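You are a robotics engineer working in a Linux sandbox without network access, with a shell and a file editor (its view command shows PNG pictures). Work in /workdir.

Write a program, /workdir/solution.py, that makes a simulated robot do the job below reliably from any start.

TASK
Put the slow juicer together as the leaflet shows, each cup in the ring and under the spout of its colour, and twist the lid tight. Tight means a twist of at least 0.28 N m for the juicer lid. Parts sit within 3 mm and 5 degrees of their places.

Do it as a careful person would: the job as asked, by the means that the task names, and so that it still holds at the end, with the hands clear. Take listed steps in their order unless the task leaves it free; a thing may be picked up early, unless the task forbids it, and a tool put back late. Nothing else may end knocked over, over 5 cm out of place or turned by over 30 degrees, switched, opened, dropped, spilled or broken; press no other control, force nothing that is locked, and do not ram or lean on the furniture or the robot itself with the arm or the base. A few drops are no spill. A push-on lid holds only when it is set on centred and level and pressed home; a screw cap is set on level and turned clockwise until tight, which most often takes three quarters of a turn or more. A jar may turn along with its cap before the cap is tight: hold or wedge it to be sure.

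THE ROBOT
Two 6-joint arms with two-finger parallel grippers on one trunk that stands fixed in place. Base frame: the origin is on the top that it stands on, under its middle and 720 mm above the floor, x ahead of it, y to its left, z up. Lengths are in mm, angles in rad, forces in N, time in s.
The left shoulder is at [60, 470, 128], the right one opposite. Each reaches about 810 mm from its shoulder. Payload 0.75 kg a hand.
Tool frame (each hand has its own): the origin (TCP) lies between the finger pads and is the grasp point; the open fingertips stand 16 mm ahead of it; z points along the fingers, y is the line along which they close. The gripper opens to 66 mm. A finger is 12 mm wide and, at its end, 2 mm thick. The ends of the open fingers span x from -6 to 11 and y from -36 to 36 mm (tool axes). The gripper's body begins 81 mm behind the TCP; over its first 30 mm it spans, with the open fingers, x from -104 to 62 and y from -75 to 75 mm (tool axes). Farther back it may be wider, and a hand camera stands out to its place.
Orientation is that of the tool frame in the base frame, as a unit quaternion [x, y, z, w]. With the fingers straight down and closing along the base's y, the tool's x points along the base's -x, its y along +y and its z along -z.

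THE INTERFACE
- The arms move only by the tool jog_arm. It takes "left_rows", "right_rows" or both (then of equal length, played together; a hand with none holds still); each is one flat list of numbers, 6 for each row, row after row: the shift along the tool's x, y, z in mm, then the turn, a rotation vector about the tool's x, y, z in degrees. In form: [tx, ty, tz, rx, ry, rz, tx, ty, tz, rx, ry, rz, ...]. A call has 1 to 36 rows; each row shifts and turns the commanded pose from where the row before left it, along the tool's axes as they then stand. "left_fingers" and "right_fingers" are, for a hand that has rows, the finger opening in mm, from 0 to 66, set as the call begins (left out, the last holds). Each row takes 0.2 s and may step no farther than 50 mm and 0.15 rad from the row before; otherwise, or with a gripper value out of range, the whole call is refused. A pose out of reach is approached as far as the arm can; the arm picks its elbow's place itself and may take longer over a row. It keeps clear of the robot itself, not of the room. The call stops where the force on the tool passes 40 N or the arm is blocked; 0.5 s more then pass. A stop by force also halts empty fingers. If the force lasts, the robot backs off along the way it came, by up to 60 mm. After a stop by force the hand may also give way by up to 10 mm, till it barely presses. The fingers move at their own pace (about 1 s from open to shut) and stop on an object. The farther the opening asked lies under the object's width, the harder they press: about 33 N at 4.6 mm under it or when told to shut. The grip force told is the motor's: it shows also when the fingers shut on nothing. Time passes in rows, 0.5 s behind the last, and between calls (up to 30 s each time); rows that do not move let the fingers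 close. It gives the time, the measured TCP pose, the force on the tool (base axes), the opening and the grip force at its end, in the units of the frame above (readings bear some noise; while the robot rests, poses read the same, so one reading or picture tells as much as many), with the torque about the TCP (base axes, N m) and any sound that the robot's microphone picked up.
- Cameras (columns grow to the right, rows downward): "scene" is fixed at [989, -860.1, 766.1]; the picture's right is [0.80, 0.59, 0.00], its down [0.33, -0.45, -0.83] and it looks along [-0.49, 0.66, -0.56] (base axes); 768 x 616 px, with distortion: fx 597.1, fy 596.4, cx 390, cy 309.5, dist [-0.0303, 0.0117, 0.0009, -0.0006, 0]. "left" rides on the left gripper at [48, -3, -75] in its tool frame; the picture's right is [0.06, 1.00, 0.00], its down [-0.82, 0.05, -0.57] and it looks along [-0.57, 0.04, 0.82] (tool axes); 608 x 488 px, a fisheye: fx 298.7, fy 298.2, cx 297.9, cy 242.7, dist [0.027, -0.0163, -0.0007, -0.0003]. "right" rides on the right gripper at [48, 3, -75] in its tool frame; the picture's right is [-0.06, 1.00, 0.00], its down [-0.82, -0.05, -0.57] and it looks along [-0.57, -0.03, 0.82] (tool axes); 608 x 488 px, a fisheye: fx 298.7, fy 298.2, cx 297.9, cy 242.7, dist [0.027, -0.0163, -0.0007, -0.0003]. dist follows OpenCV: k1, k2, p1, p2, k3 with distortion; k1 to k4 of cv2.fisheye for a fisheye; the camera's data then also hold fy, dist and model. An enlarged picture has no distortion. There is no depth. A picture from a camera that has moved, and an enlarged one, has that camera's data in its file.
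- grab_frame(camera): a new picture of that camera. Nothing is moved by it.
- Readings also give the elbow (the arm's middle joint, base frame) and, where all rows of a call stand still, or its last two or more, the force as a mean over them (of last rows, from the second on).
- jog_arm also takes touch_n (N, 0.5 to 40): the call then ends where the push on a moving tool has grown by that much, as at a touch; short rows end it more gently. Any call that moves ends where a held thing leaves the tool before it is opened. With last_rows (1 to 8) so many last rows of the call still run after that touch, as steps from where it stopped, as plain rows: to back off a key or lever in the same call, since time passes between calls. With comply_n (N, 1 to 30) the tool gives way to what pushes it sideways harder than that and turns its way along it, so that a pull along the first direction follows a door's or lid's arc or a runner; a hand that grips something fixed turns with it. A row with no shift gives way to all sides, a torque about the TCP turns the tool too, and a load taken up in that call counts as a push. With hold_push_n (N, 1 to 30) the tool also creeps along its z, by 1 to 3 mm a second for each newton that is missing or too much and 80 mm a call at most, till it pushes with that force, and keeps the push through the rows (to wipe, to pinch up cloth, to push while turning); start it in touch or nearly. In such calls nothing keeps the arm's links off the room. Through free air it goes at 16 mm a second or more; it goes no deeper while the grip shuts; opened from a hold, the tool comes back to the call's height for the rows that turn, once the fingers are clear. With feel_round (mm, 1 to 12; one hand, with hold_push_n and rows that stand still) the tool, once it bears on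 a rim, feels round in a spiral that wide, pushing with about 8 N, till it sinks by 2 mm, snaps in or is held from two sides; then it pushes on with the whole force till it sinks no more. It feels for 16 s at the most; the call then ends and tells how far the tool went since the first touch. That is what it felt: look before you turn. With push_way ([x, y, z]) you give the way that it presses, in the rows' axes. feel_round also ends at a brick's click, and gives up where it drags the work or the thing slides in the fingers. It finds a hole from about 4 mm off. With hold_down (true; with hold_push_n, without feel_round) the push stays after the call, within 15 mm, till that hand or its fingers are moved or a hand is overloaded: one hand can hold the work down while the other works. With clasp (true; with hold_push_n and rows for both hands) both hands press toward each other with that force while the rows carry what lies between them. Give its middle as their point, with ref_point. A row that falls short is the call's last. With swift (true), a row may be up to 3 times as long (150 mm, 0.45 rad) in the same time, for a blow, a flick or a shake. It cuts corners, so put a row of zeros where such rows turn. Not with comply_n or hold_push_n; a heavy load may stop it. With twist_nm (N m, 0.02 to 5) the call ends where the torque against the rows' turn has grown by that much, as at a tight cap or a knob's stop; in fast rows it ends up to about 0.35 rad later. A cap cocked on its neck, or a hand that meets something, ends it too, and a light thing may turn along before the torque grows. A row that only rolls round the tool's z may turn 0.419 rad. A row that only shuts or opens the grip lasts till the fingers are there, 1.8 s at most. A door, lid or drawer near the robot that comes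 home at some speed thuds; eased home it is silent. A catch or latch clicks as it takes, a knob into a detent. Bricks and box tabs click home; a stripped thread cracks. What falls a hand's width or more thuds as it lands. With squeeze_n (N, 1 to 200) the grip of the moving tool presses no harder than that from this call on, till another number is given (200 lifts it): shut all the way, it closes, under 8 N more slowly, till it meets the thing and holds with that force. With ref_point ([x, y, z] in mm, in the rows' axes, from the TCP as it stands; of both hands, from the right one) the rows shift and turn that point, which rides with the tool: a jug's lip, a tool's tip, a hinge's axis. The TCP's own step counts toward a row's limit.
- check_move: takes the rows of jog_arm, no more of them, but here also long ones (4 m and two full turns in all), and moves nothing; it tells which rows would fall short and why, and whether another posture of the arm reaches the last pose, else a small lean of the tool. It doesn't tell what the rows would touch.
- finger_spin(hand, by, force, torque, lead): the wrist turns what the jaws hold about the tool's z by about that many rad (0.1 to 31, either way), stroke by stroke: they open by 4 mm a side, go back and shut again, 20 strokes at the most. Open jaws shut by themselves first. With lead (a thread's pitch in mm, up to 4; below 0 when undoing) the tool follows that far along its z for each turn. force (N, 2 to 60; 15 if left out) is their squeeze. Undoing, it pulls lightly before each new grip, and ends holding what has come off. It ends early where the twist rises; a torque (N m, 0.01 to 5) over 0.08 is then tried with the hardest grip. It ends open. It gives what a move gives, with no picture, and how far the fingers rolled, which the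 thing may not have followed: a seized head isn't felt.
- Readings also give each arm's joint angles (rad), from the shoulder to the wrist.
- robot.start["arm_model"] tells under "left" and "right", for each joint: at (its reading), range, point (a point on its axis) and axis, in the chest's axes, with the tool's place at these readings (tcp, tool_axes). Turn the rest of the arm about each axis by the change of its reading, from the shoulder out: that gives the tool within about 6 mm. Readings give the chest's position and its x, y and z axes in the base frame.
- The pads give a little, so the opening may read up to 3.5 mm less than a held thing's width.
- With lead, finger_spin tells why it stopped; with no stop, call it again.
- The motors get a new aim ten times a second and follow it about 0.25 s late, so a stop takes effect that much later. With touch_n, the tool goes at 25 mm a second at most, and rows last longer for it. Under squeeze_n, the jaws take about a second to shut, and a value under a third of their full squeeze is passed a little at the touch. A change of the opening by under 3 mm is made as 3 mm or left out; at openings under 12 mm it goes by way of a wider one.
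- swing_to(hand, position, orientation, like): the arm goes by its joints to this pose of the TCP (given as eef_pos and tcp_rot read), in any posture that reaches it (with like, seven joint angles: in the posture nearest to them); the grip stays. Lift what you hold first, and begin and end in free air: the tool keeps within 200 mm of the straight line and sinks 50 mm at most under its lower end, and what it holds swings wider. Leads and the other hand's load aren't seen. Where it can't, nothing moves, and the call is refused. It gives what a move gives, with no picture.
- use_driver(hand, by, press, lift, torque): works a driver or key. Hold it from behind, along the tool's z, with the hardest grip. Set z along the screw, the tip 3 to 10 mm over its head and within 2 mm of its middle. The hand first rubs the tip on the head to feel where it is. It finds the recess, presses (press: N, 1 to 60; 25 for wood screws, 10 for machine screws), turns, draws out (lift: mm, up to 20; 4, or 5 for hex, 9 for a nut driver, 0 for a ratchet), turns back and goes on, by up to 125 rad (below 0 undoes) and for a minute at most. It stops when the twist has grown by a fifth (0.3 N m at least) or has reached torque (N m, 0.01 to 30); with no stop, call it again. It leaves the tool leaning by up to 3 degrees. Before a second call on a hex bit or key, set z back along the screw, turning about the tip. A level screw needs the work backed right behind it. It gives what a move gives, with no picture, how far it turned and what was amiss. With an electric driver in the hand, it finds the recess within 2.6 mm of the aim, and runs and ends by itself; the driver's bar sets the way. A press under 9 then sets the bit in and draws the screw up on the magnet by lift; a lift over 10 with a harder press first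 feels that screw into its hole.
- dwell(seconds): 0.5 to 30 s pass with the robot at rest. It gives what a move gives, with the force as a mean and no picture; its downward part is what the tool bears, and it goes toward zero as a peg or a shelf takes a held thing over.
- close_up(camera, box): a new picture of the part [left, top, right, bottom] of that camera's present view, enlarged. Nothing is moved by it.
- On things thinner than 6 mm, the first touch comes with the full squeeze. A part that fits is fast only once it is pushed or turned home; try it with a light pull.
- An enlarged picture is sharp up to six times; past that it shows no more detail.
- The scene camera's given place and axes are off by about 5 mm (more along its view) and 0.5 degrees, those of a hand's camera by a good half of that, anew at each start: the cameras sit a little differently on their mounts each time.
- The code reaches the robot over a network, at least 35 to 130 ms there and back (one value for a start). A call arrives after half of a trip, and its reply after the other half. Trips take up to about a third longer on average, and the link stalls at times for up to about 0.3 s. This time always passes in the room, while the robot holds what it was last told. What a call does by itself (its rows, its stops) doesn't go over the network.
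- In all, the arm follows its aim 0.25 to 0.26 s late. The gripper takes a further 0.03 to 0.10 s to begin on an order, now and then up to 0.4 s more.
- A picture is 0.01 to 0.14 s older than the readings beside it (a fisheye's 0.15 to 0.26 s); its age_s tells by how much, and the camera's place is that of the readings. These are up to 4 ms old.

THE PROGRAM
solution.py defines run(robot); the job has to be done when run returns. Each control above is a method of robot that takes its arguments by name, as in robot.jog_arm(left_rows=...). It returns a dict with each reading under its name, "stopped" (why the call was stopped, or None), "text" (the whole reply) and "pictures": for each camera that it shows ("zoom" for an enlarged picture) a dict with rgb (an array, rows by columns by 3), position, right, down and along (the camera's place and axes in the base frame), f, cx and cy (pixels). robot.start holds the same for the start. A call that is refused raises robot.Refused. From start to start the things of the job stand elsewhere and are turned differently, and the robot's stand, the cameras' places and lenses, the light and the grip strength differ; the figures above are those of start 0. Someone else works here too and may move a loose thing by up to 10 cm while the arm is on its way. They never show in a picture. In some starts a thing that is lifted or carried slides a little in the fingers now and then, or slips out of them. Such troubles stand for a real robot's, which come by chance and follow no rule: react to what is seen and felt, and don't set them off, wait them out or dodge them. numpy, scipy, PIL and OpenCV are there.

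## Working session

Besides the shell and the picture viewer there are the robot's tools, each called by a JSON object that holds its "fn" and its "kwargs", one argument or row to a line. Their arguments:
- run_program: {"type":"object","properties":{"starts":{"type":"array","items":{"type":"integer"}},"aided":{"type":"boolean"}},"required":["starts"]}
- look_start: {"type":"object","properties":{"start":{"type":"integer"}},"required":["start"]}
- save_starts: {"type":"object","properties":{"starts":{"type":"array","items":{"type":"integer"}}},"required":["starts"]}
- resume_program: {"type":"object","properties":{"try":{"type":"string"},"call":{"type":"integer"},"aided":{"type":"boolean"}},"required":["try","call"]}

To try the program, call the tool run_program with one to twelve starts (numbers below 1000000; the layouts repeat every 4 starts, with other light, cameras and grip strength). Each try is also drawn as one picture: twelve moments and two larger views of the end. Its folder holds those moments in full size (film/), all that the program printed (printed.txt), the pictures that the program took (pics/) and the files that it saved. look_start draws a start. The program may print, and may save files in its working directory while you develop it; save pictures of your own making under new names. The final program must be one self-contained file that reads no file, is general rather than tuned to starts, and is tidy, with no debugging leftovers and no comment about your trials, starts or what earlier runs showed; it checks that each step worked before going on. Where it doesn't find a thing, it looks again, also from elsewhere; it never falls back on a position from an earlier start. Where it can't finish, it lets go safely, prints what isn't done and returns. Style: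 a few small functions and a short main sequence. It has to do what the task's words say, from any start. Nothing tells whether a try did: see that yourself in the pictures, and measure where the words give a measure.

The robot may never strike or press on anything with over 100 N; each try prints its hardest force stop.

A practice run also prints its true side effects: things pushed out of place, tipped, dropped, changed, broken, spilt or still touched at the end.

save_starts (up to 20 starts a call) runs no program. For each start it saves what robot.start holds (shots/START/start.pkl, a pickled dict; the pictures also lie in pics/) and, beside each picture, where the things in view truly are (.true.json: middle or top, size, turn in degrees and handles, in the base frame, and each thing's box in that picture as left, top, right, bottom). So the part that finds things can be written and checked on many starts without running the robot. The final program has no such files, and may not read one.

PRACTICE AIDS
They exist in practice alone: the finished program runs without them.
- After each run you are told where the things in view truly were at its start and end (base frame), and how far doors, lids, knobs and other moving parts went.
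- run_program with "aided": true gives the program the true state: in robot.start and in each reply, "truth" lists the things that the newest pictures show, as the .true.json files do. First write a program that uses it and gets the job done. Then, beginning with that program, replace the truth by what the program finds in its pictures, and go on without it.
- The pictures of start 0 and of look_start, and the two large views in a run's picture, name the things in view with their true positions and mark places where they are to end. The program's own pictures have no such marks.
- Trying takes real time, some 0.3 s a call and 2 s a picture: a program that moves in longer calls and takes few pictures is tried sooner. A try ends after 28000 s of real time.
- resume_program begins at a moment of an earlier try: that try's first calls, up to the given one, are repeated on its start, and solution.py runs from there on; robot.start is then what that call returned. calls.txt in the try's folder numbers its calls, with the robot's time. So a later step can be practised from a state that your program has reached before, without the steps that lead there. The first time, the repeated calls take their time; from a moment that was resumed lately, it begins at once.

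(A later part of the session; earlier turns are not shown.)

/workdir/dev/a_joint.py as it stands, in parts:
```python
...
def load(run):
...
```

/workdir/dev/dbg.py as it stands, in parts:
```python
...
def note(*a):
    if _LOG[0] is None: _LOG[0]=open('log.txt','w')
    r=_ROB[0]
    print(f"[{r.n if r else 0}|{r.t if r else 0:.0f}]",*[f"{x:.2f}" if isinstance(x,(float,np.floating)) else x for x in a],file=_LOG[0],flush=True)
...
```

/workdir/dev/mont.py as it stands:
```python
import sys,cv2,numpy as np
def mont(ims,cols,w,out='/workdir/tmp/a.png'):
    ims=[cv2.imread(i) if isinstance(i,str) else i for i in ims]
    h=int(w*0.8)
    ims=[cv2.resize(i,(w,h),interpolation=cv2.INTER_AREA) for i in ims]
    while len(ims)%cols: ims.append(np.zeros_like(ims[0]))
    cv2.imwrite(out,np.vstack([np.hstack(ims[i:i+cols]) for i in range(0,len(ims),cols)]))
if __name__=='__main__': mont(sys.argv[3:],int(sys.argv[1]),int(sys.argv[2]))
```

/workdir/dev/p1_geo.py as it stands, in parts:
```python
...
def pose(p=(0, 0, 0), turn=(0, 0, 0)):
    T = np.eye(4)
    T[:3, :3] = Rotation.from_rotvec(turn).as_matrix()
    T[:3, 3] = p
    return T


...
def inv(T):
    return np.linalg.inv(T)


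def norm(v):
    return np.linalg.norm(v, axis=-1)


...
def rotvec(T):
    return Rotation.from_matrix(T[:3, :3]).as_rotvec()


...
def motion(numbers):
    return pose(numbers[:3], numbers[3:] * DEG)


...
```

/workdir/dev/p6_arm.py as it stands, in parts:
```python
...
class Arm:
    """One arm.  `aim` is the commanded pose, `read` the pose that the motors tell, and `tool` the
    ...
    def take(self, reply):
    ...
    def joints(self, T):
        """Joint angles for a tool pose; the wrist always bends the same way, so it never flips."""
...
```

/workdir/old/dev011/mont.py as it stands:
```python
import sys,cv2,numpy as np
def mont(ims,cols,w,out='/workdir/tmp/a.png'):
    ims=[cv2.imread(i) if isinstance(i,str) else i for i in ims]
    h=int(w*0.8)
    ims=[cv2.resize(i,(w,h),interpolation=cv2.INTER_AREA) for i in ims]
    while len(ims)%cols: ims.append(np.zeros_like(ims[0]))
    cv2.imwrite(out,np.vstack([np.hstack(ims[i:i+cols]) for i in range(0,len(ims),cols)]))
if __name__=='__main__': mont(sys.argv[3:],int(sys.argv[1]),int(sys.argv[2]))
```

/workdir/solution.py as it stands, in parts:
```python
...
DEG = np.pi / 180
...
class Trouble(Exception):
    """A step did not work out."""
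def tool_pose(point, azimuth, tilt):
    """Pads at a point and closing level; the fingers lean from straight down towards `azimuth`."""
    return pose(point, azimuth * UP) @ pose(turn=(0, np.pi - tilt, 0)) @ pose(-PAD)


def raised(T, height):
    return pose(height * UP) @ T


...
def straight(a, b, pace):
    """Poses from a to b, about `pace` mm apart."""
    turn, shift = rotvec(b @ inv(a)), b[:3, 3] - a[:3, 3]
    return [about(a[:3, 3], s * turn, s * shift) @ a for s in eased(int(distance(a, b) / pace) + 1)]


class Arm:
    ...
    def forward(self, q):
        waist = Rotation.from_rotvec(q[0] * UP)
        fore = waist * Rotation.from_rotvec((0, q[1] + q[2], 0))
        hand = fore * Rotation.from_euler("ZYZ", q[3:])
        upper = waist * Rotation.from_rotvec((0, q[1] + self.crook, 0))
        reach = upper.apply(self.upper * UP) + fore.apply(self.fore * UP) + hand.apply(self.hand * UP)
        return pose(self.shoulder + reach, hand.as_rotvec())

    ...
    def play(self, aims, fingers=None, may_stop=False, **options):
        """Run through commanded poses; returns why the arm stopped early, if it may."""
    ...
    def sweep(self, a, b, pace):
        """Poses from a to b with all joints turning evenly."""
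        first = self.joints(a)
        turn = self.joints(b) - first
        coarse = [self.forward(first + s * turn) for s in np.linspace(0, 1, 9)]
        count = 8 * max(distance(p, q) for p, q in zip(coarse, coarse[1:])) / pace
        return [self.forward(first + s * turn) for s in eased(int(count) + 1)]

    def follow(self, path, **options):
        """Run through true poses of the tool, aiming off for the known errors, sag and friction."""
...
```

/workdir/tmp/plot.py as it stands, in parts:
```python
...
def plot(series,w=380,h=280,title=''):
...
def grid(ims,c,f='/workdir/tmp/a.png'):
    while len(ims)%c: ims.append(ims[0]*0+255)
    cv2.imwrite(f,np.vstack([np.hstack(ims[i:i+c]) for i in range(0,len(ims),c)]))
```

```bash
cd /workdir; cat > dev/a_j4.py <<'E'
exec(open('/workdir/dev/lib.py').read())
rec=pickle.load(open('/workdir/runs/012_start4/rec.pkl','rb'))
class R: pass
r=R(); r.start=dict(rec[0][2]); 
for c in r.start['pictures'].values(): c['rgb']=np.zeros((4,4,3),np.uint8)
arm=Arm(r,'left')
np.set_printoptions(precision=1,suppress=True,linewidth=220)
aim=arm.read.copy()
for n,(k,a,o) in enumerate(rec):
    if n==0: continue
    if 'left_rows' in a:
        for row in np.reshape(a['left_rows'],(-1,6)): aim=aim@motion(row)
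        arm.take(o)
        qj=np.delete(o['left_joint angles'],2); qp=arm.joints(arm.read); qa=arm.joints(aim)
        if 160<n<185 or 20<n<36: print(n,len(a['left_rows'])//6,'pose-joint',(qp-qj)*1e3,'joint-aim',(qj-qa)*1e3,'tcp-aim',(arm.read-aim)[:3,3],rotvec(arm.read@inv(aim))*1e3)
E
python3 dev/a_j4.py
```

```text
21 1 pose-joint [-1597.      0.4     1.6 -1077.     -3.4  1248. ] joint-aim [ 1596.8    25.5    -7.3  1097.      8.  -1251.9] tcp-aim [  3.2  -1.9 -15.6] [29.3  5.7 -2.4]
22 2 pose-joint [-1596.6    -1.      4.1 -1108.     -4.6  1246.6] joint-aim [ 1596.8    25.5    -7.3  1114.4     5.9 -1246.9] tcp-aim [  2.8  -2.2 -14.8] [20.3 11.4 -0.8]
23 2 pose-joint [-1597.     -0.8     3.3 -1067.2    -3.3  1231.2] joint-aim [ 1596.8    23.5    -5.3  1085.4     7.9 -1243.9] tcp-aim [  2.5  -1.4 -15.2] [24.6 14.3  1.8]
24 2 pose-joint [-1596.4     0.      2.1 -1125.4    -1.2  1269. ] joint-aim [ 1596.8    22.5    -5.3  1127.4    10.3 -1269.6] tcp-aim [  1.5  -2.1 -14.4] [20.3 18.1 -4.4]
25 2 pose-joint [-1596.4    -0.6     1.8 -1083.7    -0.6  1243. ] joint-aim [ 1596.8    22.5    -5.3  1089.      9.7 -1245.8] tcp-aim [  1.6  -1.9 -14.1] [21.  17.  -3.4]
26 2 pose-joint [-1597.5    -1.3     2.7 -1077.7    -4.1  1237. ] joint-aim [ 1596.8    22.5    -5.3  1095.8     7.6 -1251.1] tcp-aim [  2.3  -1.5 -13.8] [21.8 13.2  2.4]
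27 2 pose-joint [-1596.7    -1.5     2.9 -1067.3    -3.2  1231.3] joint-aim [ 1596.8    22.5    -5.3  1089.3     7.  -1243. ] tcp-aim [  2.8  -0.9 -14. ] [25.8  8.7  1.6]
28 2 pose-joint [-1596.     -1.2     1.3 -1096.2    -0.8  1243. ] joint-aim [ 1596.8    22.5    -5.3  1110.3     4.6 -1254.1] tcp-aim [  3.   -1.2 -13. ] [19.6 13.1  2.7]
29 2 pose-joint [-1596.6     0.3     1.8 -1077.5    -1.9  1241.2] joint-aim [ 1596.8    20.5    -5.3  1096.5     1.9 -1256.5] tcp-aim [  3.4  -1.1 -12.6] [19.1 10.4  5.7]
30 2 pose-joint [-1596.     -0.3     1.7 -1079.8     1.2  1243.8] joint-aim [ 1596.8    20.5    -5.3  1101.2    13.4 -1255.7] tcp-aim [  1.7  -0.5 -14.4] [30.3 14.8 -3. ]
31 1 pose-joint [-1597.1    -0.1     2.2 -1100.6    -2.7  1239.4] joint-aim [ 1596.8    20.5    -5.3  1117.2    19.3 -1256.4] tcp-aim [  0.6  -1.3 -14.8] [26.2 23.7 -2.7]
32 2 pose-joint [-1596.6    -1.      3.2 -1081.3    -2.6  1240.6] joint-aim [ 1596.8    20.5    -5.3  1091.9    12.1 -1250. ] tcp-aim [  1.4  -1.3 -13.5] [21.3 17.8 -1.3]
33 2 pose-joint [-1596.1    -0.4     0.7 -1080.7    -0.1  1240.8] joint-aim [ 1596.8    20.5    -5.3  1094.2     5.6 -1249. ] tcp-aim [  2.6  -1.3 -12.2] [20.2 11.   0.5]
34 2 pose-joint [-1596.3    -1.4     2.5 -1061.8    -2.1  1229. ] joint-aim [ 1596.8    20.5    -5.3  1086.1     7.2 -1243.2] tcp-aim [  2.9  -0.4 -12.9] [25.6  8.3  2.4]
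35 2 pose-joint [-1597.2    -2.1     3.2 -1067.1    -4.2  1225. ] joint-aim [ 1596.8    20.5    -5.3  1101.     12.8 -1249.1] tcp-aim [  2.3  -0.2 -13.7] [29.9 11.3  3.3]
161 4 pose-joint [-1476.7    -1.8    -0.2 -2523.2     0.6  2695.7] joint-aim [ 1479.6    19.1    -4.8  2547.9    -4.8 -2712. ] tcp-aim [  5.   -0.2 -10.8] [20.3  6.1  7.8]
162 4 pose-joint [-1476.2     0.      0.2 -2573.9     0.4  2738. ] joint-aim [ 1479.6    17.1    -4.8  2588.5     0.  -2748.8] tcp-aim [  4.2  -0.5 -10.2] [15.6  9.4  3.8]
163 4 pose-joint [-1475.9     0.1     0.4 -2570.4     1.1  2741. ] joint-aim [ 1479.6    17.1    -4.8  2576.5     5.4 -2744.5] tcp-aim [ 3.1 -1.  -9.8] [12.6 10.4 -2.5]
164 4 pose-joint [-1477.5    -1.2     2.9 -2550.4    -2.3  2739.7] joint-aim [ 1479.6    17.1    -4.8  2562.8    -1.1 -2741.2] tcp-aim [  3.9  -0.6 -10.3] [17.6  2.5  4.1]
165 4 pose-joint [-1476.6    -0.      0.3 -2581.2     1.6  2740.8] joint-aim [ 1479.6    17.1    -3.8  2584.6     0.8 -2738.1] tcp-aim [ 3.4 -1.  -9.8] [12.9  6.  -0.4]
166 4 pose-joint [-1479.7    -1.5     1.3 -2555.8    -1.5  2733.4] joint-aim [ 1481.6    17.1    -3.8  2562.4    -0.8 -2734.1] tcp-aim [ 3.6 -0.8 -9.3] [13.1  5.2  3.6]
167 4 pose-joint [-1479.4     0.6     1.8 -2572.     -0.2  2749.8] joint-aim [ 1481.6    15.1    -3.8  2573.8    -3.  -2742.9] tcp-aim [ 3.8 -0.8 -9.2] [12.6  1.7  3.5]
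168 4 pose-joint [-1479.3     0.2     1.  -2527.5     0.6  2706.6] joint-aim [ 1481.6    15.1    -3.8  2546.7     3.6 -2714.1] tcp-aim [  2.7  -0.7 -10.4] [20.4  4.4 -2.1]
169 4 pose-joint [-1490.1    -0.4     3.7 -2481.7    -1.6  2642.8] joint-aim [ 1497.1    15.1    -3.8  2490.4    10.1 -2643.6] tcp-aim [  3.9   0.9 -10.5] [17.   8.1 -1.8]
170 5 pose-joint [-1497.5     0.1     1.9 -2518.2    -0.3  2676.2] joint-aim [ 1501.1    15.1    -3.8  2528.7     0.2 -2685.2] tcp-aim [ 3.9 -0.1 -9.8] [13.5 10.7  4.5]
171 5 pose-joint [-1497.4    -0.6     2.1 -2499.1     1.8  2676.1] joint-aim [ 1501.1    15.1    -3.8  2496.7     3.6 -2667.7] tcp-aim [ 2.7 -0.6 -8.6] [10.7  5.1 -3.1]
172 5 pose-joint [-1498.     -0.3     1.7 -2450.7    -0.6  2628.4] joint-aim [ 1501.1    15.1    -3.8  2462.3     3.1 -2628.7] tcp-aim [ 3.2 -0.4 -9.6] [17.4  2.4 -0.5]
173 6 pose-joint [-1498.8    -1.1     2.1 -2455.4    -1.9  2624.1] joint-aim [ 1501.1    15.1    -3.8  2478.     -1.4 -2634.8] tcp-aim [ 3.9  0.  -9.9] [20.5  2.2  5.4]
174 6 pose-joint [-1500.4    -0.3     3.2 -2455.     -2.4  2622.7] joint-aim [ 1502.1    13.1    -3.8  2484.5    -2.6 -2639. ] tcp-aim [  3.8   0.3 -10.2] [23.1  2.1  7. ]
175 6 pose-joint [-1499.5     0.5     2.3 -2519.7     1.   2669.7] joint-aim [ 1502.1    13.1    -3.8  2522.     -1.9 -2665.7] tcp-aim [ 3.2 -0.5 -8.2] [11.3  3.4  2.1]
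176 6 pose-joint [-1500.1     0.3     2.4 -2447.6    -0.1  2615.2] joint-aim [ 1502.1    13.1    -3.8  2457.3    -4.7 -2617.4] tcp-aim [ 3.7 -0.3 -8.5] [13.7  2.7  5.8]
177 6 pose-joint [-1500.7    -0.2     2.3 -2424.1    -1.8  2590.7] joint-aim [ 1502.1    13.1    -3.8  2457.2    -2.9 -2615.8] tcp-aim [  3.7   0.2 -10. ] [21.9  7.   8.3]
178 6 pose-joint [-1500.7    -0.2     1.8 -2464.1    -0.8  2623.7] joint-aim [ 1502.1    13.1    -3.8  2482.1     0.5 -2636. ] tcp-aim [ 2.7 -0.6 -8.8] [16.   6.7  2.5]
179 6 pose-joint [-1500.6    -1.      0.6 -2434.6    -1.5  2599.9] joint-aim [ 1502.1    13.1    -1.8  2447.6    -0.3 -2606.7] tcp-aim [ 2.8 -0.4 -8.2] [14.2  4.7  3.4]
180 6 pose-joint [-1501.2     1.3    -0.7 -2413.8    -1.1  2579.8] joint-aim [ 1502.1    14.1    -1.8  2423.4    -7.4 -2583.8] tcp-aim [ 4.2 -0.8 -9.1] [12.9  3.8  8.8]
181 6 pose-joint [-1500.3     0.1    -0.1 -2423.6     0.9  2593.6] joint-aim [ 1502.1    17.3    -1.8  2418.4    -1.3 -2581.2] tcp-aim [ 3.2 -1.5 -9.9] [11.3  3.5 -0.4]
182 5 pose-joint [-1501.2    -1.2     2.3 -2418.9    -2.4  2590.7] joint-aim [ 1502.1    19.     -1.8  2408.6     1.7 -2569. ] tcp-aim [  2.6  -1.9 -10.9] [12.9  0.7 -2.8]
183 6 pose-joint [-1500.8    -1.1     0.4 -2388.6    -1.   2557.7] joint-aim [ 1502.1    19.     -9.4  2413.4     5.5 -2571.1] tcp-aim [ 2.9 -1.7 -9.5] [19.8  3.2 -2.4]
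184 6 pose-joint [-1501.4    -0.3     3.6 -2536.3    -3.7  2690.8] joint-aim [ 1502.1    17.    -11.4  2551.     -0.5 -2702.8] tcp-aim [ 3.7 -1.4 -8. ] [11.7  6.   5.5]
```

```bash
cd /workdir; cat > dev/a_j4.py <<'E'
exec(open('/workdir/dev/lib.py').read())
np.set_printoptions(precision=1,suppress=True,linewidth=220)
for run in ('011_start4','009_start4'):
  rec=pickle.load(open(f'/workdir/runs/{run}/rec.pkl','rb'))
  prev={}
  k0=0
  for n,(k,a,o) in enumerate(rec):
    for s in ('left','right'):
        if s+'_eef_pos' not in o: continue
        T=pose(o[s+'_eef_pos'],Rotation.from_quat(o[s+'_tcp_rot']).as_rotvec()); q=np.delete(o[s+'_joint angles'],2)
        if s in prev and s+'_rows' in a and np.abs(a[s+'_rows']).max()<0.3 and k0<40:
            k0+=1
            print(run,n,s,len(a[s+'_rows'])//6,np.abs(a[s+'_rows']).max(),a.get(s+'_fingers'),(T-prev[s][0])[:3,3],rotvec(T@inv(prev[s][0]))*1e3,(q-prev[s][1])*1e3)
        prev[s]=(T,q)
print(rec[5][2]['text'][:1500])
E
python3 dev/a_j4.py; cat dev/plot.py
```

```text
011_start4 17 right 2 0.0 66.0 [-0.1  0.1 -0.3] [-0.  0.  0.] [0. 0. 0. 0. 0. 0.]
011_start4 30 right 2 0.0 0.0 [ 0.3 -0.8 -0.4] [ 1.8 -1.9 -5.7] [-2.  2.  2.  2. -4.  2.]
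011_start4 57 right 2 0.0 66.0 [ 0.3 -1.5 -5.9] [-14.3   4.3   4.4] [  0.  11.   0. -12.   0.   0.]
011_start4 62 left 2 0.0 66.0 [-0.1 -0.1 -0.2] [ 0.  0. -0.] [0. 0. 0. 0. 0. 0.]
011_start4 73 left 2 0.0 0.0 [-0.2 -1.4 -1. ] [ -1.6  -0.8 -11.2] [  2.   2.   2.   8.  -2. -16.]
011_start4 103 left 2 0.0 66.0 [-0.2 -0.7  0.7] [-3.1  2.3 -0.8] [ 0.  0.  0.  5.  0. -2.]
011_start4 108 right 2 0.0 28.0 [ 0.1 -0.4 -0.7] [-0.2 -0.4 -4. ] [ 0.  1.  2.  2. -5.  0.]
011_start4 119 right 2 0.0 0.0 [ 0.  -0.5 -0.9] [-3.1 -3.7  0. ] [ 0.  2.  4.  7. -5. -9.]
011_start4 123 left 2 0.0 66.0 [-0.1 -0.1  0.4] [-1.5  1.2 -0.4] [0. 0. 0. 0. 0. 0.]
011_start4 165 right 2 0.0 28.0 [ 0.4 -0.1 -4.8] [-7.5  1.5 -0.9] [ 0.  6.  3. -4. -4.  2.]
011_start4 171 left 2 0.0 26.0 [0.6 0.2 0.4] [ 0.3 -0.9  3.7] [ 0.  0. -1.  0. -1.  0.]
011_start4 182 left 2 0.0 0.0 [-0.8 -0.1 -2.4] [ 5.9  0.7 -4.6] [ 0.  3.  0. -7.  2.  0.]
011_start4 186 right 2 0.0 66.0 [-0.1 -0.1  0.1] [-1.5  1.5  1.9] [0. 0. 0. 0. 2. 0.]
011_start4 235 left 2 0.0 26.0 [-0.3 -0.7  0.7] [-5.3  3.2 -1.1] [ 0.  0.  0. 10.  0. -4.]
011_start4 241 right 2 0.0 50.0 [0.2 0.3 0.3] [ 1.5 -5.1  2.6] [  0.   2.   1.   5.   0. -10.]
011_start4 252 right 2 0.0 0.0 [-0.1 -0.8 -1.3] [-4.9  1.7  3.1] [-2.  0.  0. -4.  0.  0.]
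011_start4 256 left 2 0.0 66.0 [-0.2 -0.2 -0.1] [-1.8  2.3  1.5] [0. 0. 0. 4. 0. 0.]
011_start4 301 right 2 0.0 50.0 [-0.7 -0.2 -0.2] [-0.3  2.1  2.6] [ 0.  0.  0.  1.  3. -2.]
011_start4 307 left 2 0.0 66.0 [-0.1  0.  -0.1] [-0. -0.  0.] [0. 0. 0. 0. 0. 0.]
011_start4 319 left 2 0.0 0.0 [-0.4 -0.4  0.2] [-3.4 -4.5 -2.8] [ 0.  2.  2.  0.  5. -6.]
011_start4 323 right 2 0.0 66.0 [-0.3 -0.1 -0.3] [-1.8  1.   1.9] [0. 0. 0. 0. 2. 0.]
011_start4 352 left 2 0.0 66.0 [-1.  -0.8 -0.1] [-4.  -2.  -4.4] [  2.   0.   5.  17.   2. -19.]
011_start4 358 left 2 0.0 60.0 [-0.7 -0.3 -1.7] [-5.5  4.9 -4.7] [ 0.  7.  0.  0.  7. -3.]
011_start4 370 left 2 0.0 0.0 [ 0.   0.  -0.3] [ 1.   1.2 -0.8] [1. 0. 0. 0. 0. 0.]
011_start4 374 right 2 0.0 66.0 [0.  0.  0.1] [-0. -0. -0.] [0. 0. 0. 0. 0. 0.]
011_start4 411 left 2 0.0 60.0 [-0.2  0.   0.1] [-3.   5.6  0.4] [0. 0. 0. 0. 2. 5.]
taken
import numpy as np,cv2
def plot(series,w=380,h=280,title=''):
    im=np.full((h,w,3),255,np.uint8); X=np.concatenate([s[0] for s in series]);Y=np.concatenate([s[1] for s in series])
    x0,x1,y0,y1=X.min(),X.max()+1e-9,Y.min(),Y.max()+1e-9
    cols=[(200,0,0),(0,0,220),(0,150,0),(0,150,200),(150,0,150),(0,0,0)]
    for (x,y,*m),c in zip(series,cols*5):
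        p=np.c_[(np.array(x)-x0)/(x1-x0)*(w-20)+10,h-10-(np.array(y)-y0)/(y1-y0)*(h-40)].astype(np.int32)
        if not m: cv2.polylines(im,[p],False,c,1,cv2.LINE_AA)
        for q in p: cv2.circle(im,tuple(int(v) for v in q),2,c,-1)
    cv2.putText(im,f'{title} x[{x0:.1f},{x1:.1f}] y[{y0:.1f},{y1:.1f}]',(3,14),0,0.42,(0,0,0),1,cv2.LINE_AA); cv2.rectangle(im,(0,0),(w-1,h-1),(150,150,150))
    return im
def grid(ims,c,f='/workdir/tmp/a.png'):
    while len(ims)%c: ims.append(ims[0]*0+255)
    cv2.imwrite(f,np.vstack([np.hstack(ims[i:i+c]) for i in range(0,len(ims),c)]))
```

```bash
cd /workdir; cat > dev/x5.py <<'E'
def run(robot):
    arm = Arm(robot, "left")
    arm.play(straight(arm.aim, raised(arm.aim, 330 - arm.aim[2, 3]), 28))
    goal = tool_pose([480, -30, 330], -62 * DEG, 62 * DEG)
    arm.follow(arm.sweep(arm.tool, goal, 25))
    def log(tag):
        note(tag, (arm.read - arm.aim)[:3, 3], rotvec(arm.read @ inv(arm.aim)) * 1e3, (arm.joints(arm.read) - arm.joints(arm.aim)) * 1e3)
    def step(shift, rows=1, still=0, **o):
        end = pose(shift) @ arm.aim
        arm.play([pose(np.array(shift) * (k + 1) / rows) @ arm.aim for k in range(rows)] + [end] * still, **o)
    log("arrive")
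    for k in range(3):
        arm.take(robot.dwell(seconds=0.5)); log("dwell")
    for k in range(5):
        step([0, 0, 0]); log("zero")
    for k in range(5):
        step([0, 0, 0], 6); log("zero6")
    for k in range(6):
        step([0, 0, -0.02]); log("tiny")
    for k in range(4):
        step([0, 0, -1]); log("1mm")
        arm.take(robot.dwell(seconds=0.5)); log("   dwell")
        arm.take(robot.dwell(seconds=1)); log("   dwell")
        step([0, 0, 0]); log("   zero")
    for k in range(8):
        step([0, 0, -1], 1, 4); log("1mm+still")
    for k in range(8):
        step([0, 0, -1], 8); log("1mm slow")
    for k in range(8):
        step([0, 0, -1], 1, touch_n=30); log("1mm touch")
    for k in range(8):
        step([0, 0, -1], 1); log("1mm")
    for k in range(8):
        step([0, 0, -4], 2); log("4mm")
    raise Trouble("test only")
E
cat dev/p[1-46]*.py dev/x5.py dev/dbg.py > solution.py
```

```text
(no output)
```

{"fn": "run_program", "kwargs": {
  "starts": [4]
}}

```text
start 4: the program ran to its end; ended at 95 s after 77 calls; force stops 0; side effects: none; picture: runs/013_start4/film.png
truly, at the start (base frame, mm): juicer motor middle [470.0, -50.0, 87.0], turned 89.0 degrees; juice cup middle [537.0, -410.0, 56.0], turned 90.0 degrees; pulp cup middle [548.0, 354.0, 56.0], turned 99.0 degrees; juicer drum middle [399.0, -340.0, 51.0], turned 90.0 degrees; juicer strainer middle [561.0, 214.0, 46.0], turned 99.0 degrees; juicer auger middle [537.0, -280.0, 51.0], turned 90.0 degrees; juicer pusher middle [416.0, 168.0, 50.0], turned 99.0 degrees; juicer lid middle [407.0, 308.0, 51.0], turned 99.0 degrees; grey draining board middle [477.0, 264.0, 4.0], turned 99.0 degrees; juicer leaflet middle [187.0, -25.0, 133.0],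 turned 95.0 degrees; white draining board middle [459.0, -340.0, 4.0], turned 90.0 degrees
truly, at the end (base frame, mm): juicer motor middle [470.0, -50.0, 87.0], turned 89.0 degrees; juice cup middle [537.0, -410.0, 56.0], turned 90.0 degrees; pulp cup middle [548.0, 354.0, 56.0], turned 99.0 degrees; juicer drum middle [399.0, -340.0, 51.0], turned 90.0 degrees; juicer strainer middle [561.0, 214.0, 46.0], turned 99.0 degrees; juicer auger middle [537.0, -280.0, 51.0], turned 90.0 degrees; juicer pusher middle [416.0, 168.0, 50.0], turned 99.0 degrees; juicer lid middle [407.0, 308.0, 51.0], turned 99.0 degrees; juicer leaflet middle [187.0, -25.0, 133.0], turned 95.0 degrees; grey draining board middle [477.0, 264.0, 4.0], turned 99.0 degrees; white draining board middle [459.0, -340.0, 4.0], turned 90.0 degrees
EXC Trouble('test only')
```

```bash
cd /workdir; cat runs/013_start4/log.txt | cut -c1-150 | head -80
```

```text
[2|6] arrive [ 1.8  1.9 -0.7] [ 9.  -1.8  6.2] [ 1.7  1.  -3.4 14.3  6.  -8.2]
[3|7] dwell [ 1.7  1.8 -0.8] [ 8.5 -2.6  5.3] [ 1.7  0.5 -1.7 12.7  4.3 -5.8]
[4|8] dwell [ 1.7  1.7 -1. ] [ 9.9 -0.3  5.7] [ 1.5  2.2 -5.2 14.5  8.2 -9.1]
[5|9] dwell [ 1.7  1.6 -1.1] [ 9.9 -0.3  5.7] [ 1.4  2.4 -5.3 14.6  8.  -9.2]
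[6|10] zero [ 1.7  1.6 -1.2] [ 9.9 -0.3  5.7] [ 1.4  2.3 -4.8 14.4  7.6 -8.9]
[7|11] zero [ 1.7  1.6 -1.2] [ 9.9 -0.3  5.7] [ 1.4  2.3 -4.8 14.4  7.6 -8.9]
[8|12] zero [ 1.6  1.6 -1.3] [ 9.9 -0.3  5.7] [ 1.3  1.9 -3.7 14.3  7.  -8.8]
[9|12] zero [ 1.6  1.5 -1.4] [ 9.9 -0.3  5.7] [ 1.1  2.2 -3.8 14.4  6.8 -8.9]
[10|13] zero [ 1.6  1.5 -1.5] [ 9.9 -0.3  5.7] [ 1.1  2.1 -3.3 14.3  6.4 -8.7]
[11|15] zero6 [ 1.6  1.4 -1.6] [ 9.9 -0.3  5.7] [ 1.   2.3 -3.4 14.4  6.2 -8.8]
[12|17] zero6 [ 1.5  1.  -1.8] [ 9.9 -0.3  5.7] [ 0.2  3.2 -4.1 15.2  5.8 -9.7]
[13|18] zero6 [ 1.4  0.9 -2. ] [ 9.9 -0.3  5.7] [-0.1  3.  -3.1 15.2  5.  -9.7]
[14|20] zero6 [ 1.4  0.8 -2.1] [ 9.9 -0.3  5.7] [-0.2  3.2 -3.2 15.3  4.7 -9.8]
[15|22] zero6 [ 1.4  0.8 -2.3] [10.8 -0.8  4.2] [ 0.1  3.6 -3.4 14.   5.6 -7.2]
[16|23] tiny [ 1.4  0.7 -2.3] [10.8 -0.8  4.2] [-0.   4.  -4.1 14.3  5.8 -7.5]
[17|24] tiny [ 1.5  1.2 -2.4] [10.8 -0.8  4.2] [ 0.8  2.5 -1.4 12.8  5.  -5.7]
[18|24] tiny [ 1.5  1.2 -2.4] [10.8 -0.8  4.2] [ 0.8  2.5 -1.5 12.8  5.1 -5.7]
[19|25] tiny [ 1.5  1.1 -2.5] [10.8 -0.8  4.2] [ 0.7  2.8 -1.7 13.   4.9 -5.9]
[20|26] tiny [ 1.5  1.1 -2.5] [10.8 -0.8  4.2] [ 0.7  2.7 -1.3 12.9  4.6 -5.7]
[21|27] tiny [ 1.5  1.1 -2.5] [10.8 -0.8  4.2] [ 0.7  2.7 -1.4 12.9  4.7 -5.7]
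[22|28] 1mm [ 1.7  1.  -1.2] [ 9.9 -0.3  5.7] [  0.5   4.4  -8.3  16.1   8.6 -11. ]
[23|29]    dwell [ 1.7  0.9 -1.5] [ 9.9 -0.3  5.7] [  0.4   4.5  -7.4  15.9   7.6 -10.7]
[24|30]    dwell [ 1.6  0.8 -1.7] [ 9.9 -0.3  5.7] [  0.1   4.3  -6.4  15.9   6.8 -10.6]
[25|31]    zero [ 1.4  0.4 -1.8] [ 9.9 -0.3  5.7] [ -0.8   4.9  -7.1  17.    6.5 -11.8]
[26|32] 1mm [ 1.7  0.2 -0.8] [ 8.5 -2.6  5.3] [ -0.6   6.1 -10.9  17.    6.8 -11.1]
[27|33]    dwell [ 1.7  0.1 -1.1] [ 8.5 -2.6  5.3] [ -0.8   6.1 -10.   16.8   5.8 -10.8]
[28|35]    dwell [ 1.5  0.3 -1.5] [ 8.5 -2.6  5.3] [-0.8  4.4 -5.7 15.8  3.5 -9.4]
[29|35]    zero [ 1.5  0.2 -1.7] [ 9.9 -0.3  5.7] [ -0.9   6.1  -9.2  17.7   7.4 -12.7]
[30|36] 1mm [ 1.6  0.1 -0.6] [ 8.5 -2.6  5.3] [ -0.9   6.2 -11.8  17.8   7.4 -12. ]
[31|37]    dwell [ 1.6  0.1 -0.9] [ 7.9 -2.3  3. ] [  0.    6.4 -10.8  12.8   7.3  -7. ]
[32|39]    dwell [ 2.  -0.1 -1.2] [ 7.9 -2.3  3. ] [  0.3   8.1 -12.7  12.5   7.5  -6.6]
[33|40]    zero [ 1.9 -0.1 -1.4] [ 8.5 -2.6  5.3] [ -0.8   7.2 -10.7  16.8   5.5 -10.7]
[34|40] 1mm [ 1.7 -0.5 -3.2] [10.6  0.1  0.4] [  0.2   9.5 -10.2   9.7   8.1  -3.3]
[35|42]    dwell [ 1.6 -0.4 -4.7] [11.7  0.6  3.6] [-1.1  7.4 -2.5 13.5  2.3 -6.8]
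[36|43]    dwell [ 1.6 -0.4 -5. ] [11.7  0.6  3.6] [-1.1  7.2 -1.1 13.   1.3 -6.1]
[37|44]    zero [ 1.5 -0.4 -5.1] [11.7  0.6  3.6] [-1.2  6.8 -0.1 12.9  0.6 -6. ]
[38|46] 1mm+still [ 1.8 -0.6 -4.8] [11.7  0.6  3.6] [-1.   8.7 -4.3 13.7  2.8 -7.1]
[39|47] 1mm+still [ 1.8 -0.6 -4.6] [12.   2.4  0.8] [ 0.2 10.4 -8.4  9.6  7.8 -4. ]
[40|49] 1mm+still [ 1.8 -1.  -4.7] [12.   2.4  0.8] [ -0.4  11.7 -10.2  10.6   8.   -5.2]
[41|50] 1mm+still [ 1.9 -1.1 -4.3] [12.   2.4  0.8] [ -0.4  12.7 -13.1  11.5   9.8  -6.4]
[42|52] 1mm+still [ 2.1 -1.1 -4.1] [12.   2.4  0.8] [ -0.1  13.5 -15.1  11.8  11.   -6.8]
[43|54] 1mm+still [ 2.2 -1.  -4.7] [13.1  3.   4. ] [ -1.   13.  -12.9  17.    9.  -12.3]
[44|55] 1mm+still [ 2.1 -1.  -3.9] [13.1  3.   4. ] [ -1.2  13.2 -16.   18.6  11.6 -14.3]
[45|57] 1mm+still [ 2.2 -0.9 -4.4] [14.   4.4  3.5] [ -0.6  13.9 -16.2  17.6  13.1 -13.7]
[46|59] 1mm slow [ 2.1 -1.1 -6.8] [18.3  8.3  5. ] [ -1.6  15.4 -14.   22.   13.8 -18.6]
[47|61] 1mm slow [ 2.2 -1.1 -5.7] [15.1  8.2  6.2] [ -1.4  14.8 -15.   21.1  12.6 -20.1]
[48|63] 1mm slow [ 2.3 -1.3 -4.4] [15.4  6.8  3.8] [ -1.   16.8 -22.4  21.   18.1 -18.9]
[49|66] 1mm slow [ 2.4 -1.6 -3.1] [11.6  5.9  4. ] [ -1.   17.  -24.8  19.3  16.9 -19.1]
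[50|68] 1mm slow [ 2.4 -1.6 -2.8] [12.2  3.5  5.5] [ -1.9  16.2 -24.2  23.6  15.1 -21.5]
[51|70] 1mm slow [ 2.6 -1.7 -2.1] [12.2  3.5  5.5] [ -1.7  17.6 -28.8  25.   18.  -23.4]
[52|72] 1mm slow [ 3.  -1.9 -2.6] [10.4  2.6  7.5] [ -2.   17.6 -26.   25.3  12.7 -24. ]
[53|74] 1mm slow [ 2.9 -2.4 -2.8] [10.7  4.4  4.6] [ -1.7  20.2 -30.2  22.   16.7 -21.7]
[54|75] 1mm touch [ 2.9 -2.3 -2.9] [10.7  4.4  4.6] [ -1.5  19.8 -29.1  21.6  16.1 -21.2]
[55|76] 1mm touch [ 2.9 -2.4 -2.1] [11.3  2.1  6. ] [ -2.6  19.6 -31.1  27.2  16.2 -25.2]
[56|77] 1mm touch [ 3.  -2.5 -2.4] [11.3  2.1  6. ] [ -2.6  20.  -30.8  27.   15.4 -24.9]
[57|78] 1mm touch [ 3.1 -2.6 -2.7] [11.1  3.   2.2] [ -1.1  21.5 -32.3  20.1  17.9 -17.9]
[58|78] 1mm touch [ 3.1 -2.7 -2. ] [11.1  3.   2.2] [ -1.2  22.1 -35.7  21.8  20.4 -20.1]
[59|79] 1mm touch [ 3.2 -2.8 -2.7] [13.1  3.   4. ] [ -2.1  22.7 -35.3  26.8  19.8 -24.2]
[60|80] 1mm touch [ 3.3 -3.  -3.6] [12.2  3.5  5.5] [ -2.6  22.7 -32.   26.7  15.6 -25.1]
[61|81] 1mm touch [ 3.2 -3.1 -3.2] [13.1  3.   4. ] [ -2.5  23.3 -34.6  27.   18.3 -24.4]
[62|81] 1mm [ 3.2 -2.8 -5.8] [15.4  6.8  3.8] [ -1.8  23.3 -28.2  23.9  16.6 -22. ]
[63|82] 1mm [ 3.4 -3.  -4.6] [10.7  4.4  4.6] [ -1.8  22.4 -27.6  21.2  12.  -20.3]
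[64|83] 1mm [ 3.5 -3.2 -3.6] [10.7  4.4  4.6] [ -1.9  23.7 -33.   23.8  15.7 -23.6]
[65|84] 1mm [ 3.7 -3.4 -3.6] [10.7  4.4  4.6] [ -1.9  24.9 -35.   24.3  16.3 -24.2]
[66|85] 1mm [ 3.3 -3.3 -6.9] [15.4  6.8  3.8] [ -2.4  24.7 -26.7  23.8  13.7 -21.7]
[67|85] 1mm [ 3.3 -3.3 -5.9] [15.4  6.8  3.8] [ -2.4  25.  -30.6  25.9  16.8 -24.3]
[68|86] 1mm [ 3.5 -3.5 -4.7] [11.6  5.9  4. ] [ -2.1  25.  -32.2  23.4  15.3 -23.5]
[69|87] 1mm [ 3.4 -3.6 -6.9] [16.8  9.1  4.2] [ -2.7  27.1 -31.9  27.6  18.2 -27.1]
[70|88] 4mm [ 3.6 -3.6 -6.6] [15.4  6.8  3.8] [ -2.4  26.5 -30.6  26.2  15.3 -24.5]
[71|89] 4mm [ 3.4 -3.5 -8.4] [16.8  9.1  4.2] [ -2.5  26.3 -25.7  25.6  13.  -24.5]
[72|90] 4mm [ 3.4 -3.6 -9. ] [16.8  9.1  4.2] [ -2.7  26.6 -24.1  25.3  11.1 -24. ]
[73|91] 4mm [ 3.3 -3.6 -9.3] [18.3  8.3  5. ] [ -3.4  26.3 -23.2  29.8  10.  -27.3]
[74|92] 4mm [  3.   -3.5 -10.5] [17.7 10.6  3.6] [ -2.9  26.1 -19.   23.8   8.4 -22.5]
[75|93] 4mm [ 3.1 -3.5 -9.7] [17.7 10.6  3.6] [ -2.7  26.4 -22.2  26.4  10.9 -25.5]
[76|94] 4mm [ 3.3 -3.7 -7.1] [15.4  6.8  3.8] [ -3.   25.6 -27.5  30.3  12.  -28.7]
[77|95] 4mm [ 3.2 -3.4 -8.4] [15.9  7.7  4.7] [ -3.   24.9 -22.4  29.4   8.5 -28. ]
[77|95] EXC Traceback (most recent call last):
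  File "solution.py", line 764, in run
    try: _run(_ROB[0])
         ~~~~^^^^^^^^^
```

```bash
cd /workdir; cat > dev/x5.py <<'E'
def run(robot):
    arm = Arm(robot, "left")
    arm.play(straight(arm.aim, raised(arm.aim, 330 - arm.aim[2, 3]), 28))
    goal = tool_pose([480, -30, 330], -62 * DEG, 62 * DEG)
    arm.follow(arm.sweep(arm.tool, goal, 25))
    arm.take(robot.dwell(seconds=10))
    rng = np.random.default_rng(0)
    for j in (3, 4):
        for way in (1, -1):
            for k in range(24):
                q = arm.joints(arm.aim); q[j] += 0.002 * way
                arm.play([arm.forward(q)])
    for j in (3, 4):
        q0 = arm.joints(arm.aim)
        for k in range(25):
            q = q0.copy(); q[j] += rng.normal() * 0.008
            arm.play([arm.forward(q)])
        for k in range(25):
            q = q0.copy(); q[j] += rng.normal() * 0.008
            a = arm.joints(arm.aim)
            arm.play([arm.forward(a + (q - a) * s) for s in (0.33, 0.67, 0.9, 1, 1)])
    raise Trouble("test only")
E
cat dev/p[1-46]*.py dev/x5.py dev/dbg.py > solution.py
```

```text
(no output)
```

{"fn": "run_program", "kwargs": {
  "starts": [4]
}}

```text
start 4: the program ran to its end; ended at 214 s after 199 calls; force stops 0; side effects: none; picture: runs/014_start4/film.png
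truly, at the start (base frame, mm): juicer motor middle [470.0, -50.0, 87.0], turned 89.0 degrees; juice cup middle [537.0, -410.0, 56.0], turned 90.0 degrees; pulp cup middle [548.0, 354.0, 56.0], turned 99.0 degrees; juicer drum middle [399.0, -340.0, 51.0], turned 90.0 degrees; juicer strainer middle [561.0, 214.0, 46.0], turned 99.0 degrees; juicer auger middle [537.0, -280.0, 51.0], turned 90.0 degrees; juicer pusher middle [416.0, 168.0, 50.0], turned 99.0 degrees; juicer lid middle [407.0, 308.0, 51.0], turned 99.0 degrees; grey draining board middle [477.0, 264.0, 4.0], turned 99.0 degrees; juicer leaflet middle [187.0, -25.0, 133.0], turned 95.0 degrees; white draining board middle [459.0, -340.0, 4.0], turned 90.0 degrees
truly, at the end (base frame, mm): juicer motor middle [470.0, -50.0, 87.0], turned 89.0 degrees; juice cup middle [537.0, -410.0, 56.0], turned 90.0 degrees; pulp cup middle [548.0, 354.0, 56.0], turned 99.0 degrees; juicer drum middle [399.0, -340.0, 51.0], turned 90.0 degrees; juicer strainer middle [561.0, 214.0, 46.0], turned 99.0 degrees; juicer auger middle [537.0, -280.0, 51.0], turned 90.0 degrees; juicer pusher middle [416.0, 168.0, 50.0], turned 99.0 degrees; juicer lid middle [407.0, 308.0, 51.0], turned 99.0 degrees; juicer leaflet middle [187.0, -25.0, 133.0], turned 95.0 degrees; white draining board middle [459.0, -340.0, 4.0], turned 90.0 degrees; grey draining board middle [477.0, 264.0, 4.0], turned 99.0 degrees
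EXC Trouble('test only')
```

```bash
cd /workdir; cat > dev/a_j5.py <<'E'
exec(open('/workdir/dev/lib.py').read())
from plot import *
rec=pickle.load(open('/workdir/runs/014_start4/rec.pkl','rb'))
class R: pass
r=R(); r.start=dict(rec[0][2]); 
for c in r.start['pictures'].values(): c['rgb']=np.zeros((4,4,3),np.uint8)
arm=Arm(r,'left')
aim=arm.read.copy(); QA=[];QJ=[];QP=[]
for n,(k,a,o) in enumerate(rec):
    if 'left_rows' in a:
        for row in np.reshape(a['left_rows'],(-1,6)): aim=aim@motion(row)
        arm.take(o)
        if n>3: QJ.append(np.delete(o['left_joint angles'],2)*[-1,1,1,-1,1,-1]); QP.append(arm.joints(arm.read)); QA.append(arm.joints(aim))
QA,QJ,QP=[np.array(x)*1e3 for x in (QA,QJ,QP)]
print((QP-QJ).mean(0),(QP-QJ).std(0))
ims=[]
for j,s in ((3,slice(0,48)),(4,slice(48,96)),(3,slice(96,121)),(3,slice(121,146)),(4,slice(146,171)),(4,slice(171,196))):
    t=np.arange(len(QA))[s]
    ims.append(plot([(t,QA[s,j]),(t,QJ[s,j]),(t,QP[s,j])],500,330,f'q{j+1}'))
grid(ims,2)
E
python3 dev/a_j5.py
```

```text
[-0.23 -1.02  2.38 -0.84 -2.08  0.21] [0.7  0.88 1.8  1.78 1.67 1.82]
```

View /workdir/tmp/a.png

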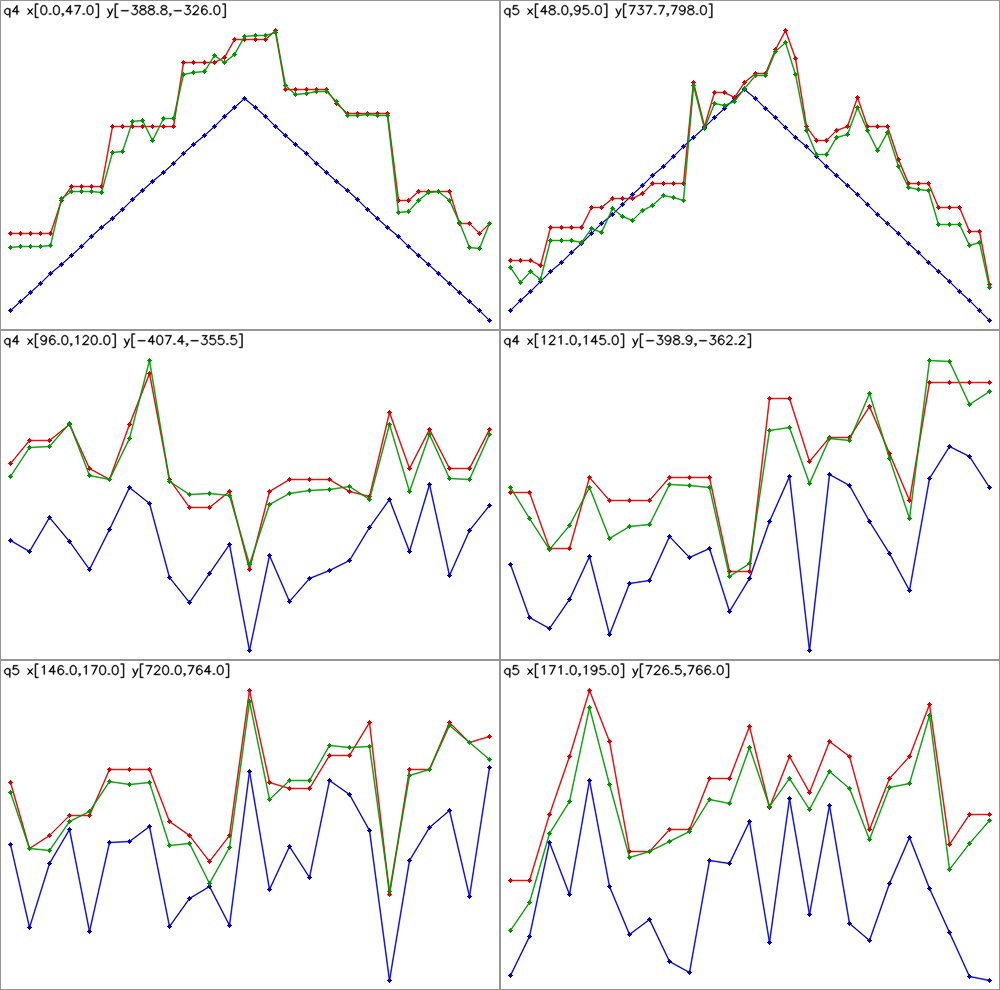

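```bash
cd /workdir; cat > dev/a_j6.py <<'E'
exec(open('/workdir/dev/lib.py').read())
from plot import *
def load(run,side='left'):
    rec=pickle.load(open(f'/workdir/runs/{run}/rec.pkl','rb'))
    class R: pass
    r=R(); r.start=dict(rec[0][2]); 
    for c in r.start['pictures'].values(): c['rgb']=np.zeros((4,4,3),np.uint8)
    arm=Arm(r,side); T0=arm.read.copy()
    D=np.eye(4); Ds=[];QJ=[];RD=[]
    for n,(k,a,o) in enumerate(rec):
        if side+'_rows' in a:
            for row in np.reshape(a[side+'_rows'],(-1,6)): D=D@motion(row)
            arm.take(o)
            Ds.append(D); QJ.append(np.delete(o[side+'_joint angles'],2)*[-1,1,1,-1,1,-1]); RD.append(arm.read)
    return arm,T0,np.array(Ds),np.array(QJ),np.array(RD)
if __name__=='__main__':
    arm,T0,Ds,QJ,RD=load('014_start4'); Ds,QJ,RD=Ds[2:],QJ[2:],RD[2:]
    Ra=Rotation.from_matrix((T0@Ds)[:,:3,:3]); Rr=Rotation.from_matrix(RD[:,:3,:3])
    def res(Rc): 
        e=(Rr*Rc.inv()).as_rotvec()*1e3; return (e-e.mean(0)).std(0)
    print('none',res(Ra))
    for name,f in {'quat2':lambda R:Rotation.from_quat(R.as_quat().round(2)),'quat3':lambda R:Rotation.from_quat(R.as_quat().round(3)),
        'rotvec2':lambda R:Rotation.from_rotvec(R.as_rotvec().round(2)),'rotvecdeg':lambda R:Rotation.from_rotvec(R.as_rotvec(degrees=True).round(),degrees=True),
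        'eul deg':lambda R:Rotation.from_euler('xyz',R.as_euler('xyz',degrees=True).round(),degrees=True),
        'eul2':lambda R:Rotation.from_euler('xyz',R.as_euler('xyz').round(2)),
        'mat2':lambda R:Rotation.from_matrix(R.as_matrix().round(2))}.items():
        best=min((norm(res(f(Rotation.from_rotvec(np.array(d)*1e-3)*Ra))),d) for d in product(range(-4,5),repeat=3))
        print(name,res(f(Ra)),best)
    e=(Rr*Ra.inv()).as_rotvec()*1e3; p=RD[:,:3,3]-(T0@Ds)[:,:3,3]; t=np.arange(96)
    grid([plot([(t,e[:96,i]) for i in range(3)],1000,330,'rot lag'),plot([(t,p[:96,i]) for i in range(3)],1000,330,'pos lag'),plot([(t,Rr.as_quat()[:96,i]*1e3-Rr.as_quat()[0,i]*1e3) for i in range(4)],1000,330,'quat')],1)
E
python3 dev/a_j6.py
```

```text
none [3.92 4.07 3.29]
quat2 [6.28 7.69 6.78] (np.float64(10.95025711829228), (-3, 4, 2))
quat3 [3.97 4.09 3.32] (np.float64(6.510672678546953), (-3, 2, 1))
rotvec2 [4.62 4.48 3.9 ] (np.float64(7.232123663632698), (4, -4, 3))
rotvecdeg [6.58 5.4  4.76] (np.float64(8.755710269948288), (0, -4, 4))
eul deg [5.8  5.05 6.85] (np.float64(9.39602644113401), (3, 1, 4))
eul2 [4.83 4.48 4.85] (np.float64(7.5532123435079415), (-1, -4, -2))
mat2 [4.48 4.56 4.25] (np.float64(7.125781806711082), (1, -2, -4))
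```

View /workdir/tmp/a.png

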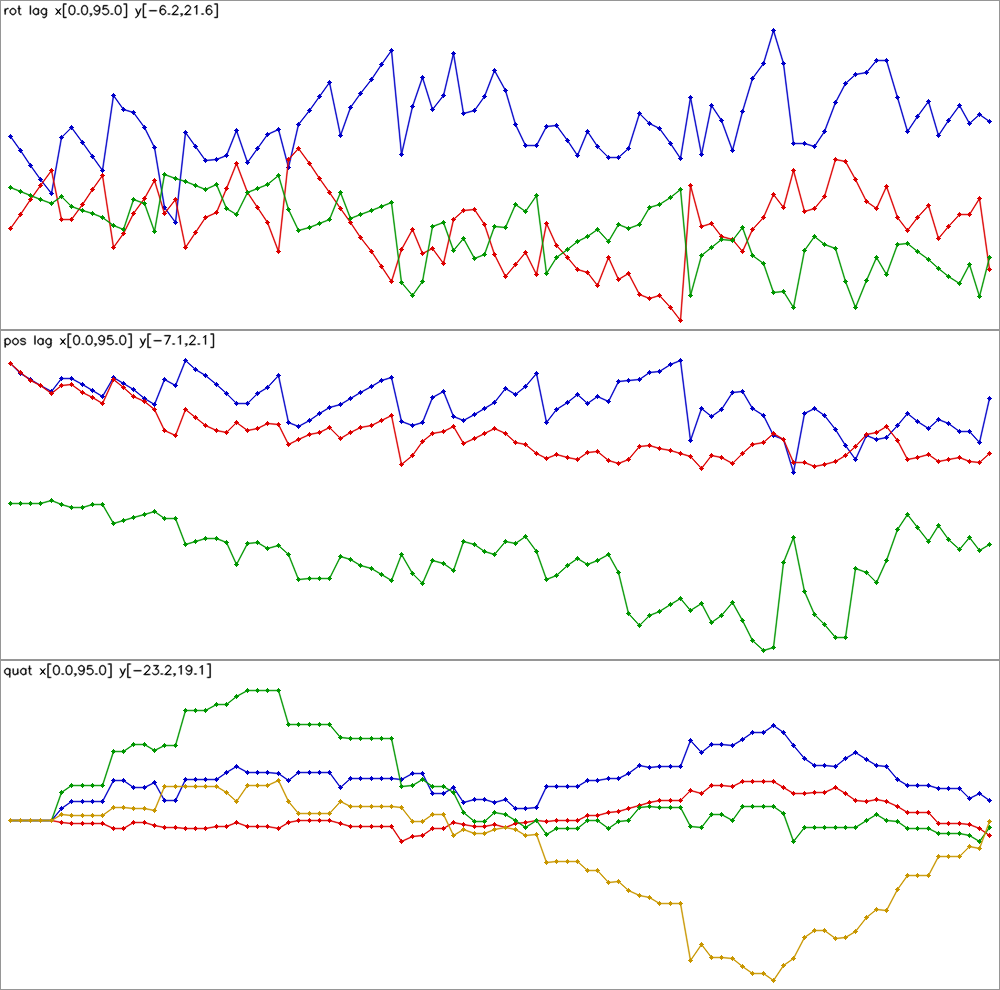

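```bash
cd /workdir; cat > dev/a_j7.py <<'E'
exec(open('/workdir/dev/a_j6.py').read().split("if __name__")[0])
from itertools import permutations
def feats(arm,A):
    R=Rotation.from_matrix(A[:,:3,:3]); F={}
    q=R.as_quat(); q*=np.sign(q@q[0])[:,None]
    for i in range(4): F[f'quat{i}']=q[:,i]
    for i in range(3):
        F[f'pos{i}']=A[:,i,3]/1000
        for j in range(3): F[f'm{i}{j}']=A[:,i,j]
    J=np.array([arm.joints(T) for T in A])
    for i in range(6): F[f'q{i}']=J[:,i]
    for c,C in enumerate(Rotation.create_group('O')):
        RC=R*C; q=RC.as_quat(); v=RC.as_rotvec()
        for i in range(4): F[f'C{c}quat{i}']=q[:,i]
        for i in range(3): F[f'C{c}rv{i}']=v[:,i]
        for seq in ('xyz','xzy','yxz','yzx','zxy','zyx','zyz'):
            e=RC.as_euler(seq)
            for i in range(3): F[f'C{c}{seq}{i}']=e[:,i]
    return F
arm,T0,Ds,QJ,RD=load('014_start4'); Ds,QJ,RD=Ds[2:],QJ[2:],RD[2:]
A=T0@Ds; QA=np.array([arm.joints(T) for T in A]); e=(QJ-QA)[:,3:]*1e3
e=np.array([rotvec(arm.forward(np.r_[qa[:3],qj[3:]])@inv(arm.forward(qa))) for qa,qj in zip(QA,QJ)])*1e3
e-=e.mean(0); print(e.std(0))
out=[];seen=set()
S=1/np.arange(40,1200,2.)
for k,a in feats(arm,A).items():
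    key=round(float(np.std(a)),9)
    if key in seen: continue
    seen.add(key)
    Z=np.exp(2j*np.pi*a[None]/S[:,None]); Z-=Z.mean(1,keepdims=True)
    P=(abs(Z@e)**2).sum(1)*2/(abs(Z)**2).sum(1)/(e**2).sum()
    out.append((P.max(),k,S[P.argmax()],np.ptp(a)))
for o in sorted(out,reverse=True)[:15]: print('%.2f %s %.5f %.3f'%o)
E
python3 dev/a_j7.py
```

```text
[4.41 5.08 3.1 ]
0.30 pos2 0.02500 0.010
0.29 C5quat1 0.02500 0.013
0.28 C14quat0 0.02500 0.015
0.27 quat0 0.02500 0.013
0.26 quat1 0.02500 0.010
0.24 C5quat3 0.02500 0.018
0.24 C4quat2 0.02500 0.006
0.23 C14quat3 0.02500 0.020
0.22 C13quat1 0.02500 0.014
0.21 m01 0.02500 0.013
0.20 pos0 0.01724 0.010
0.19 C4quat3 0.02500 0.020
0.19 C4quat1 0.02500 0.025
0.19 C0rv2 0.02500 0.018
0.18 pos1 0.02500 0.005
```

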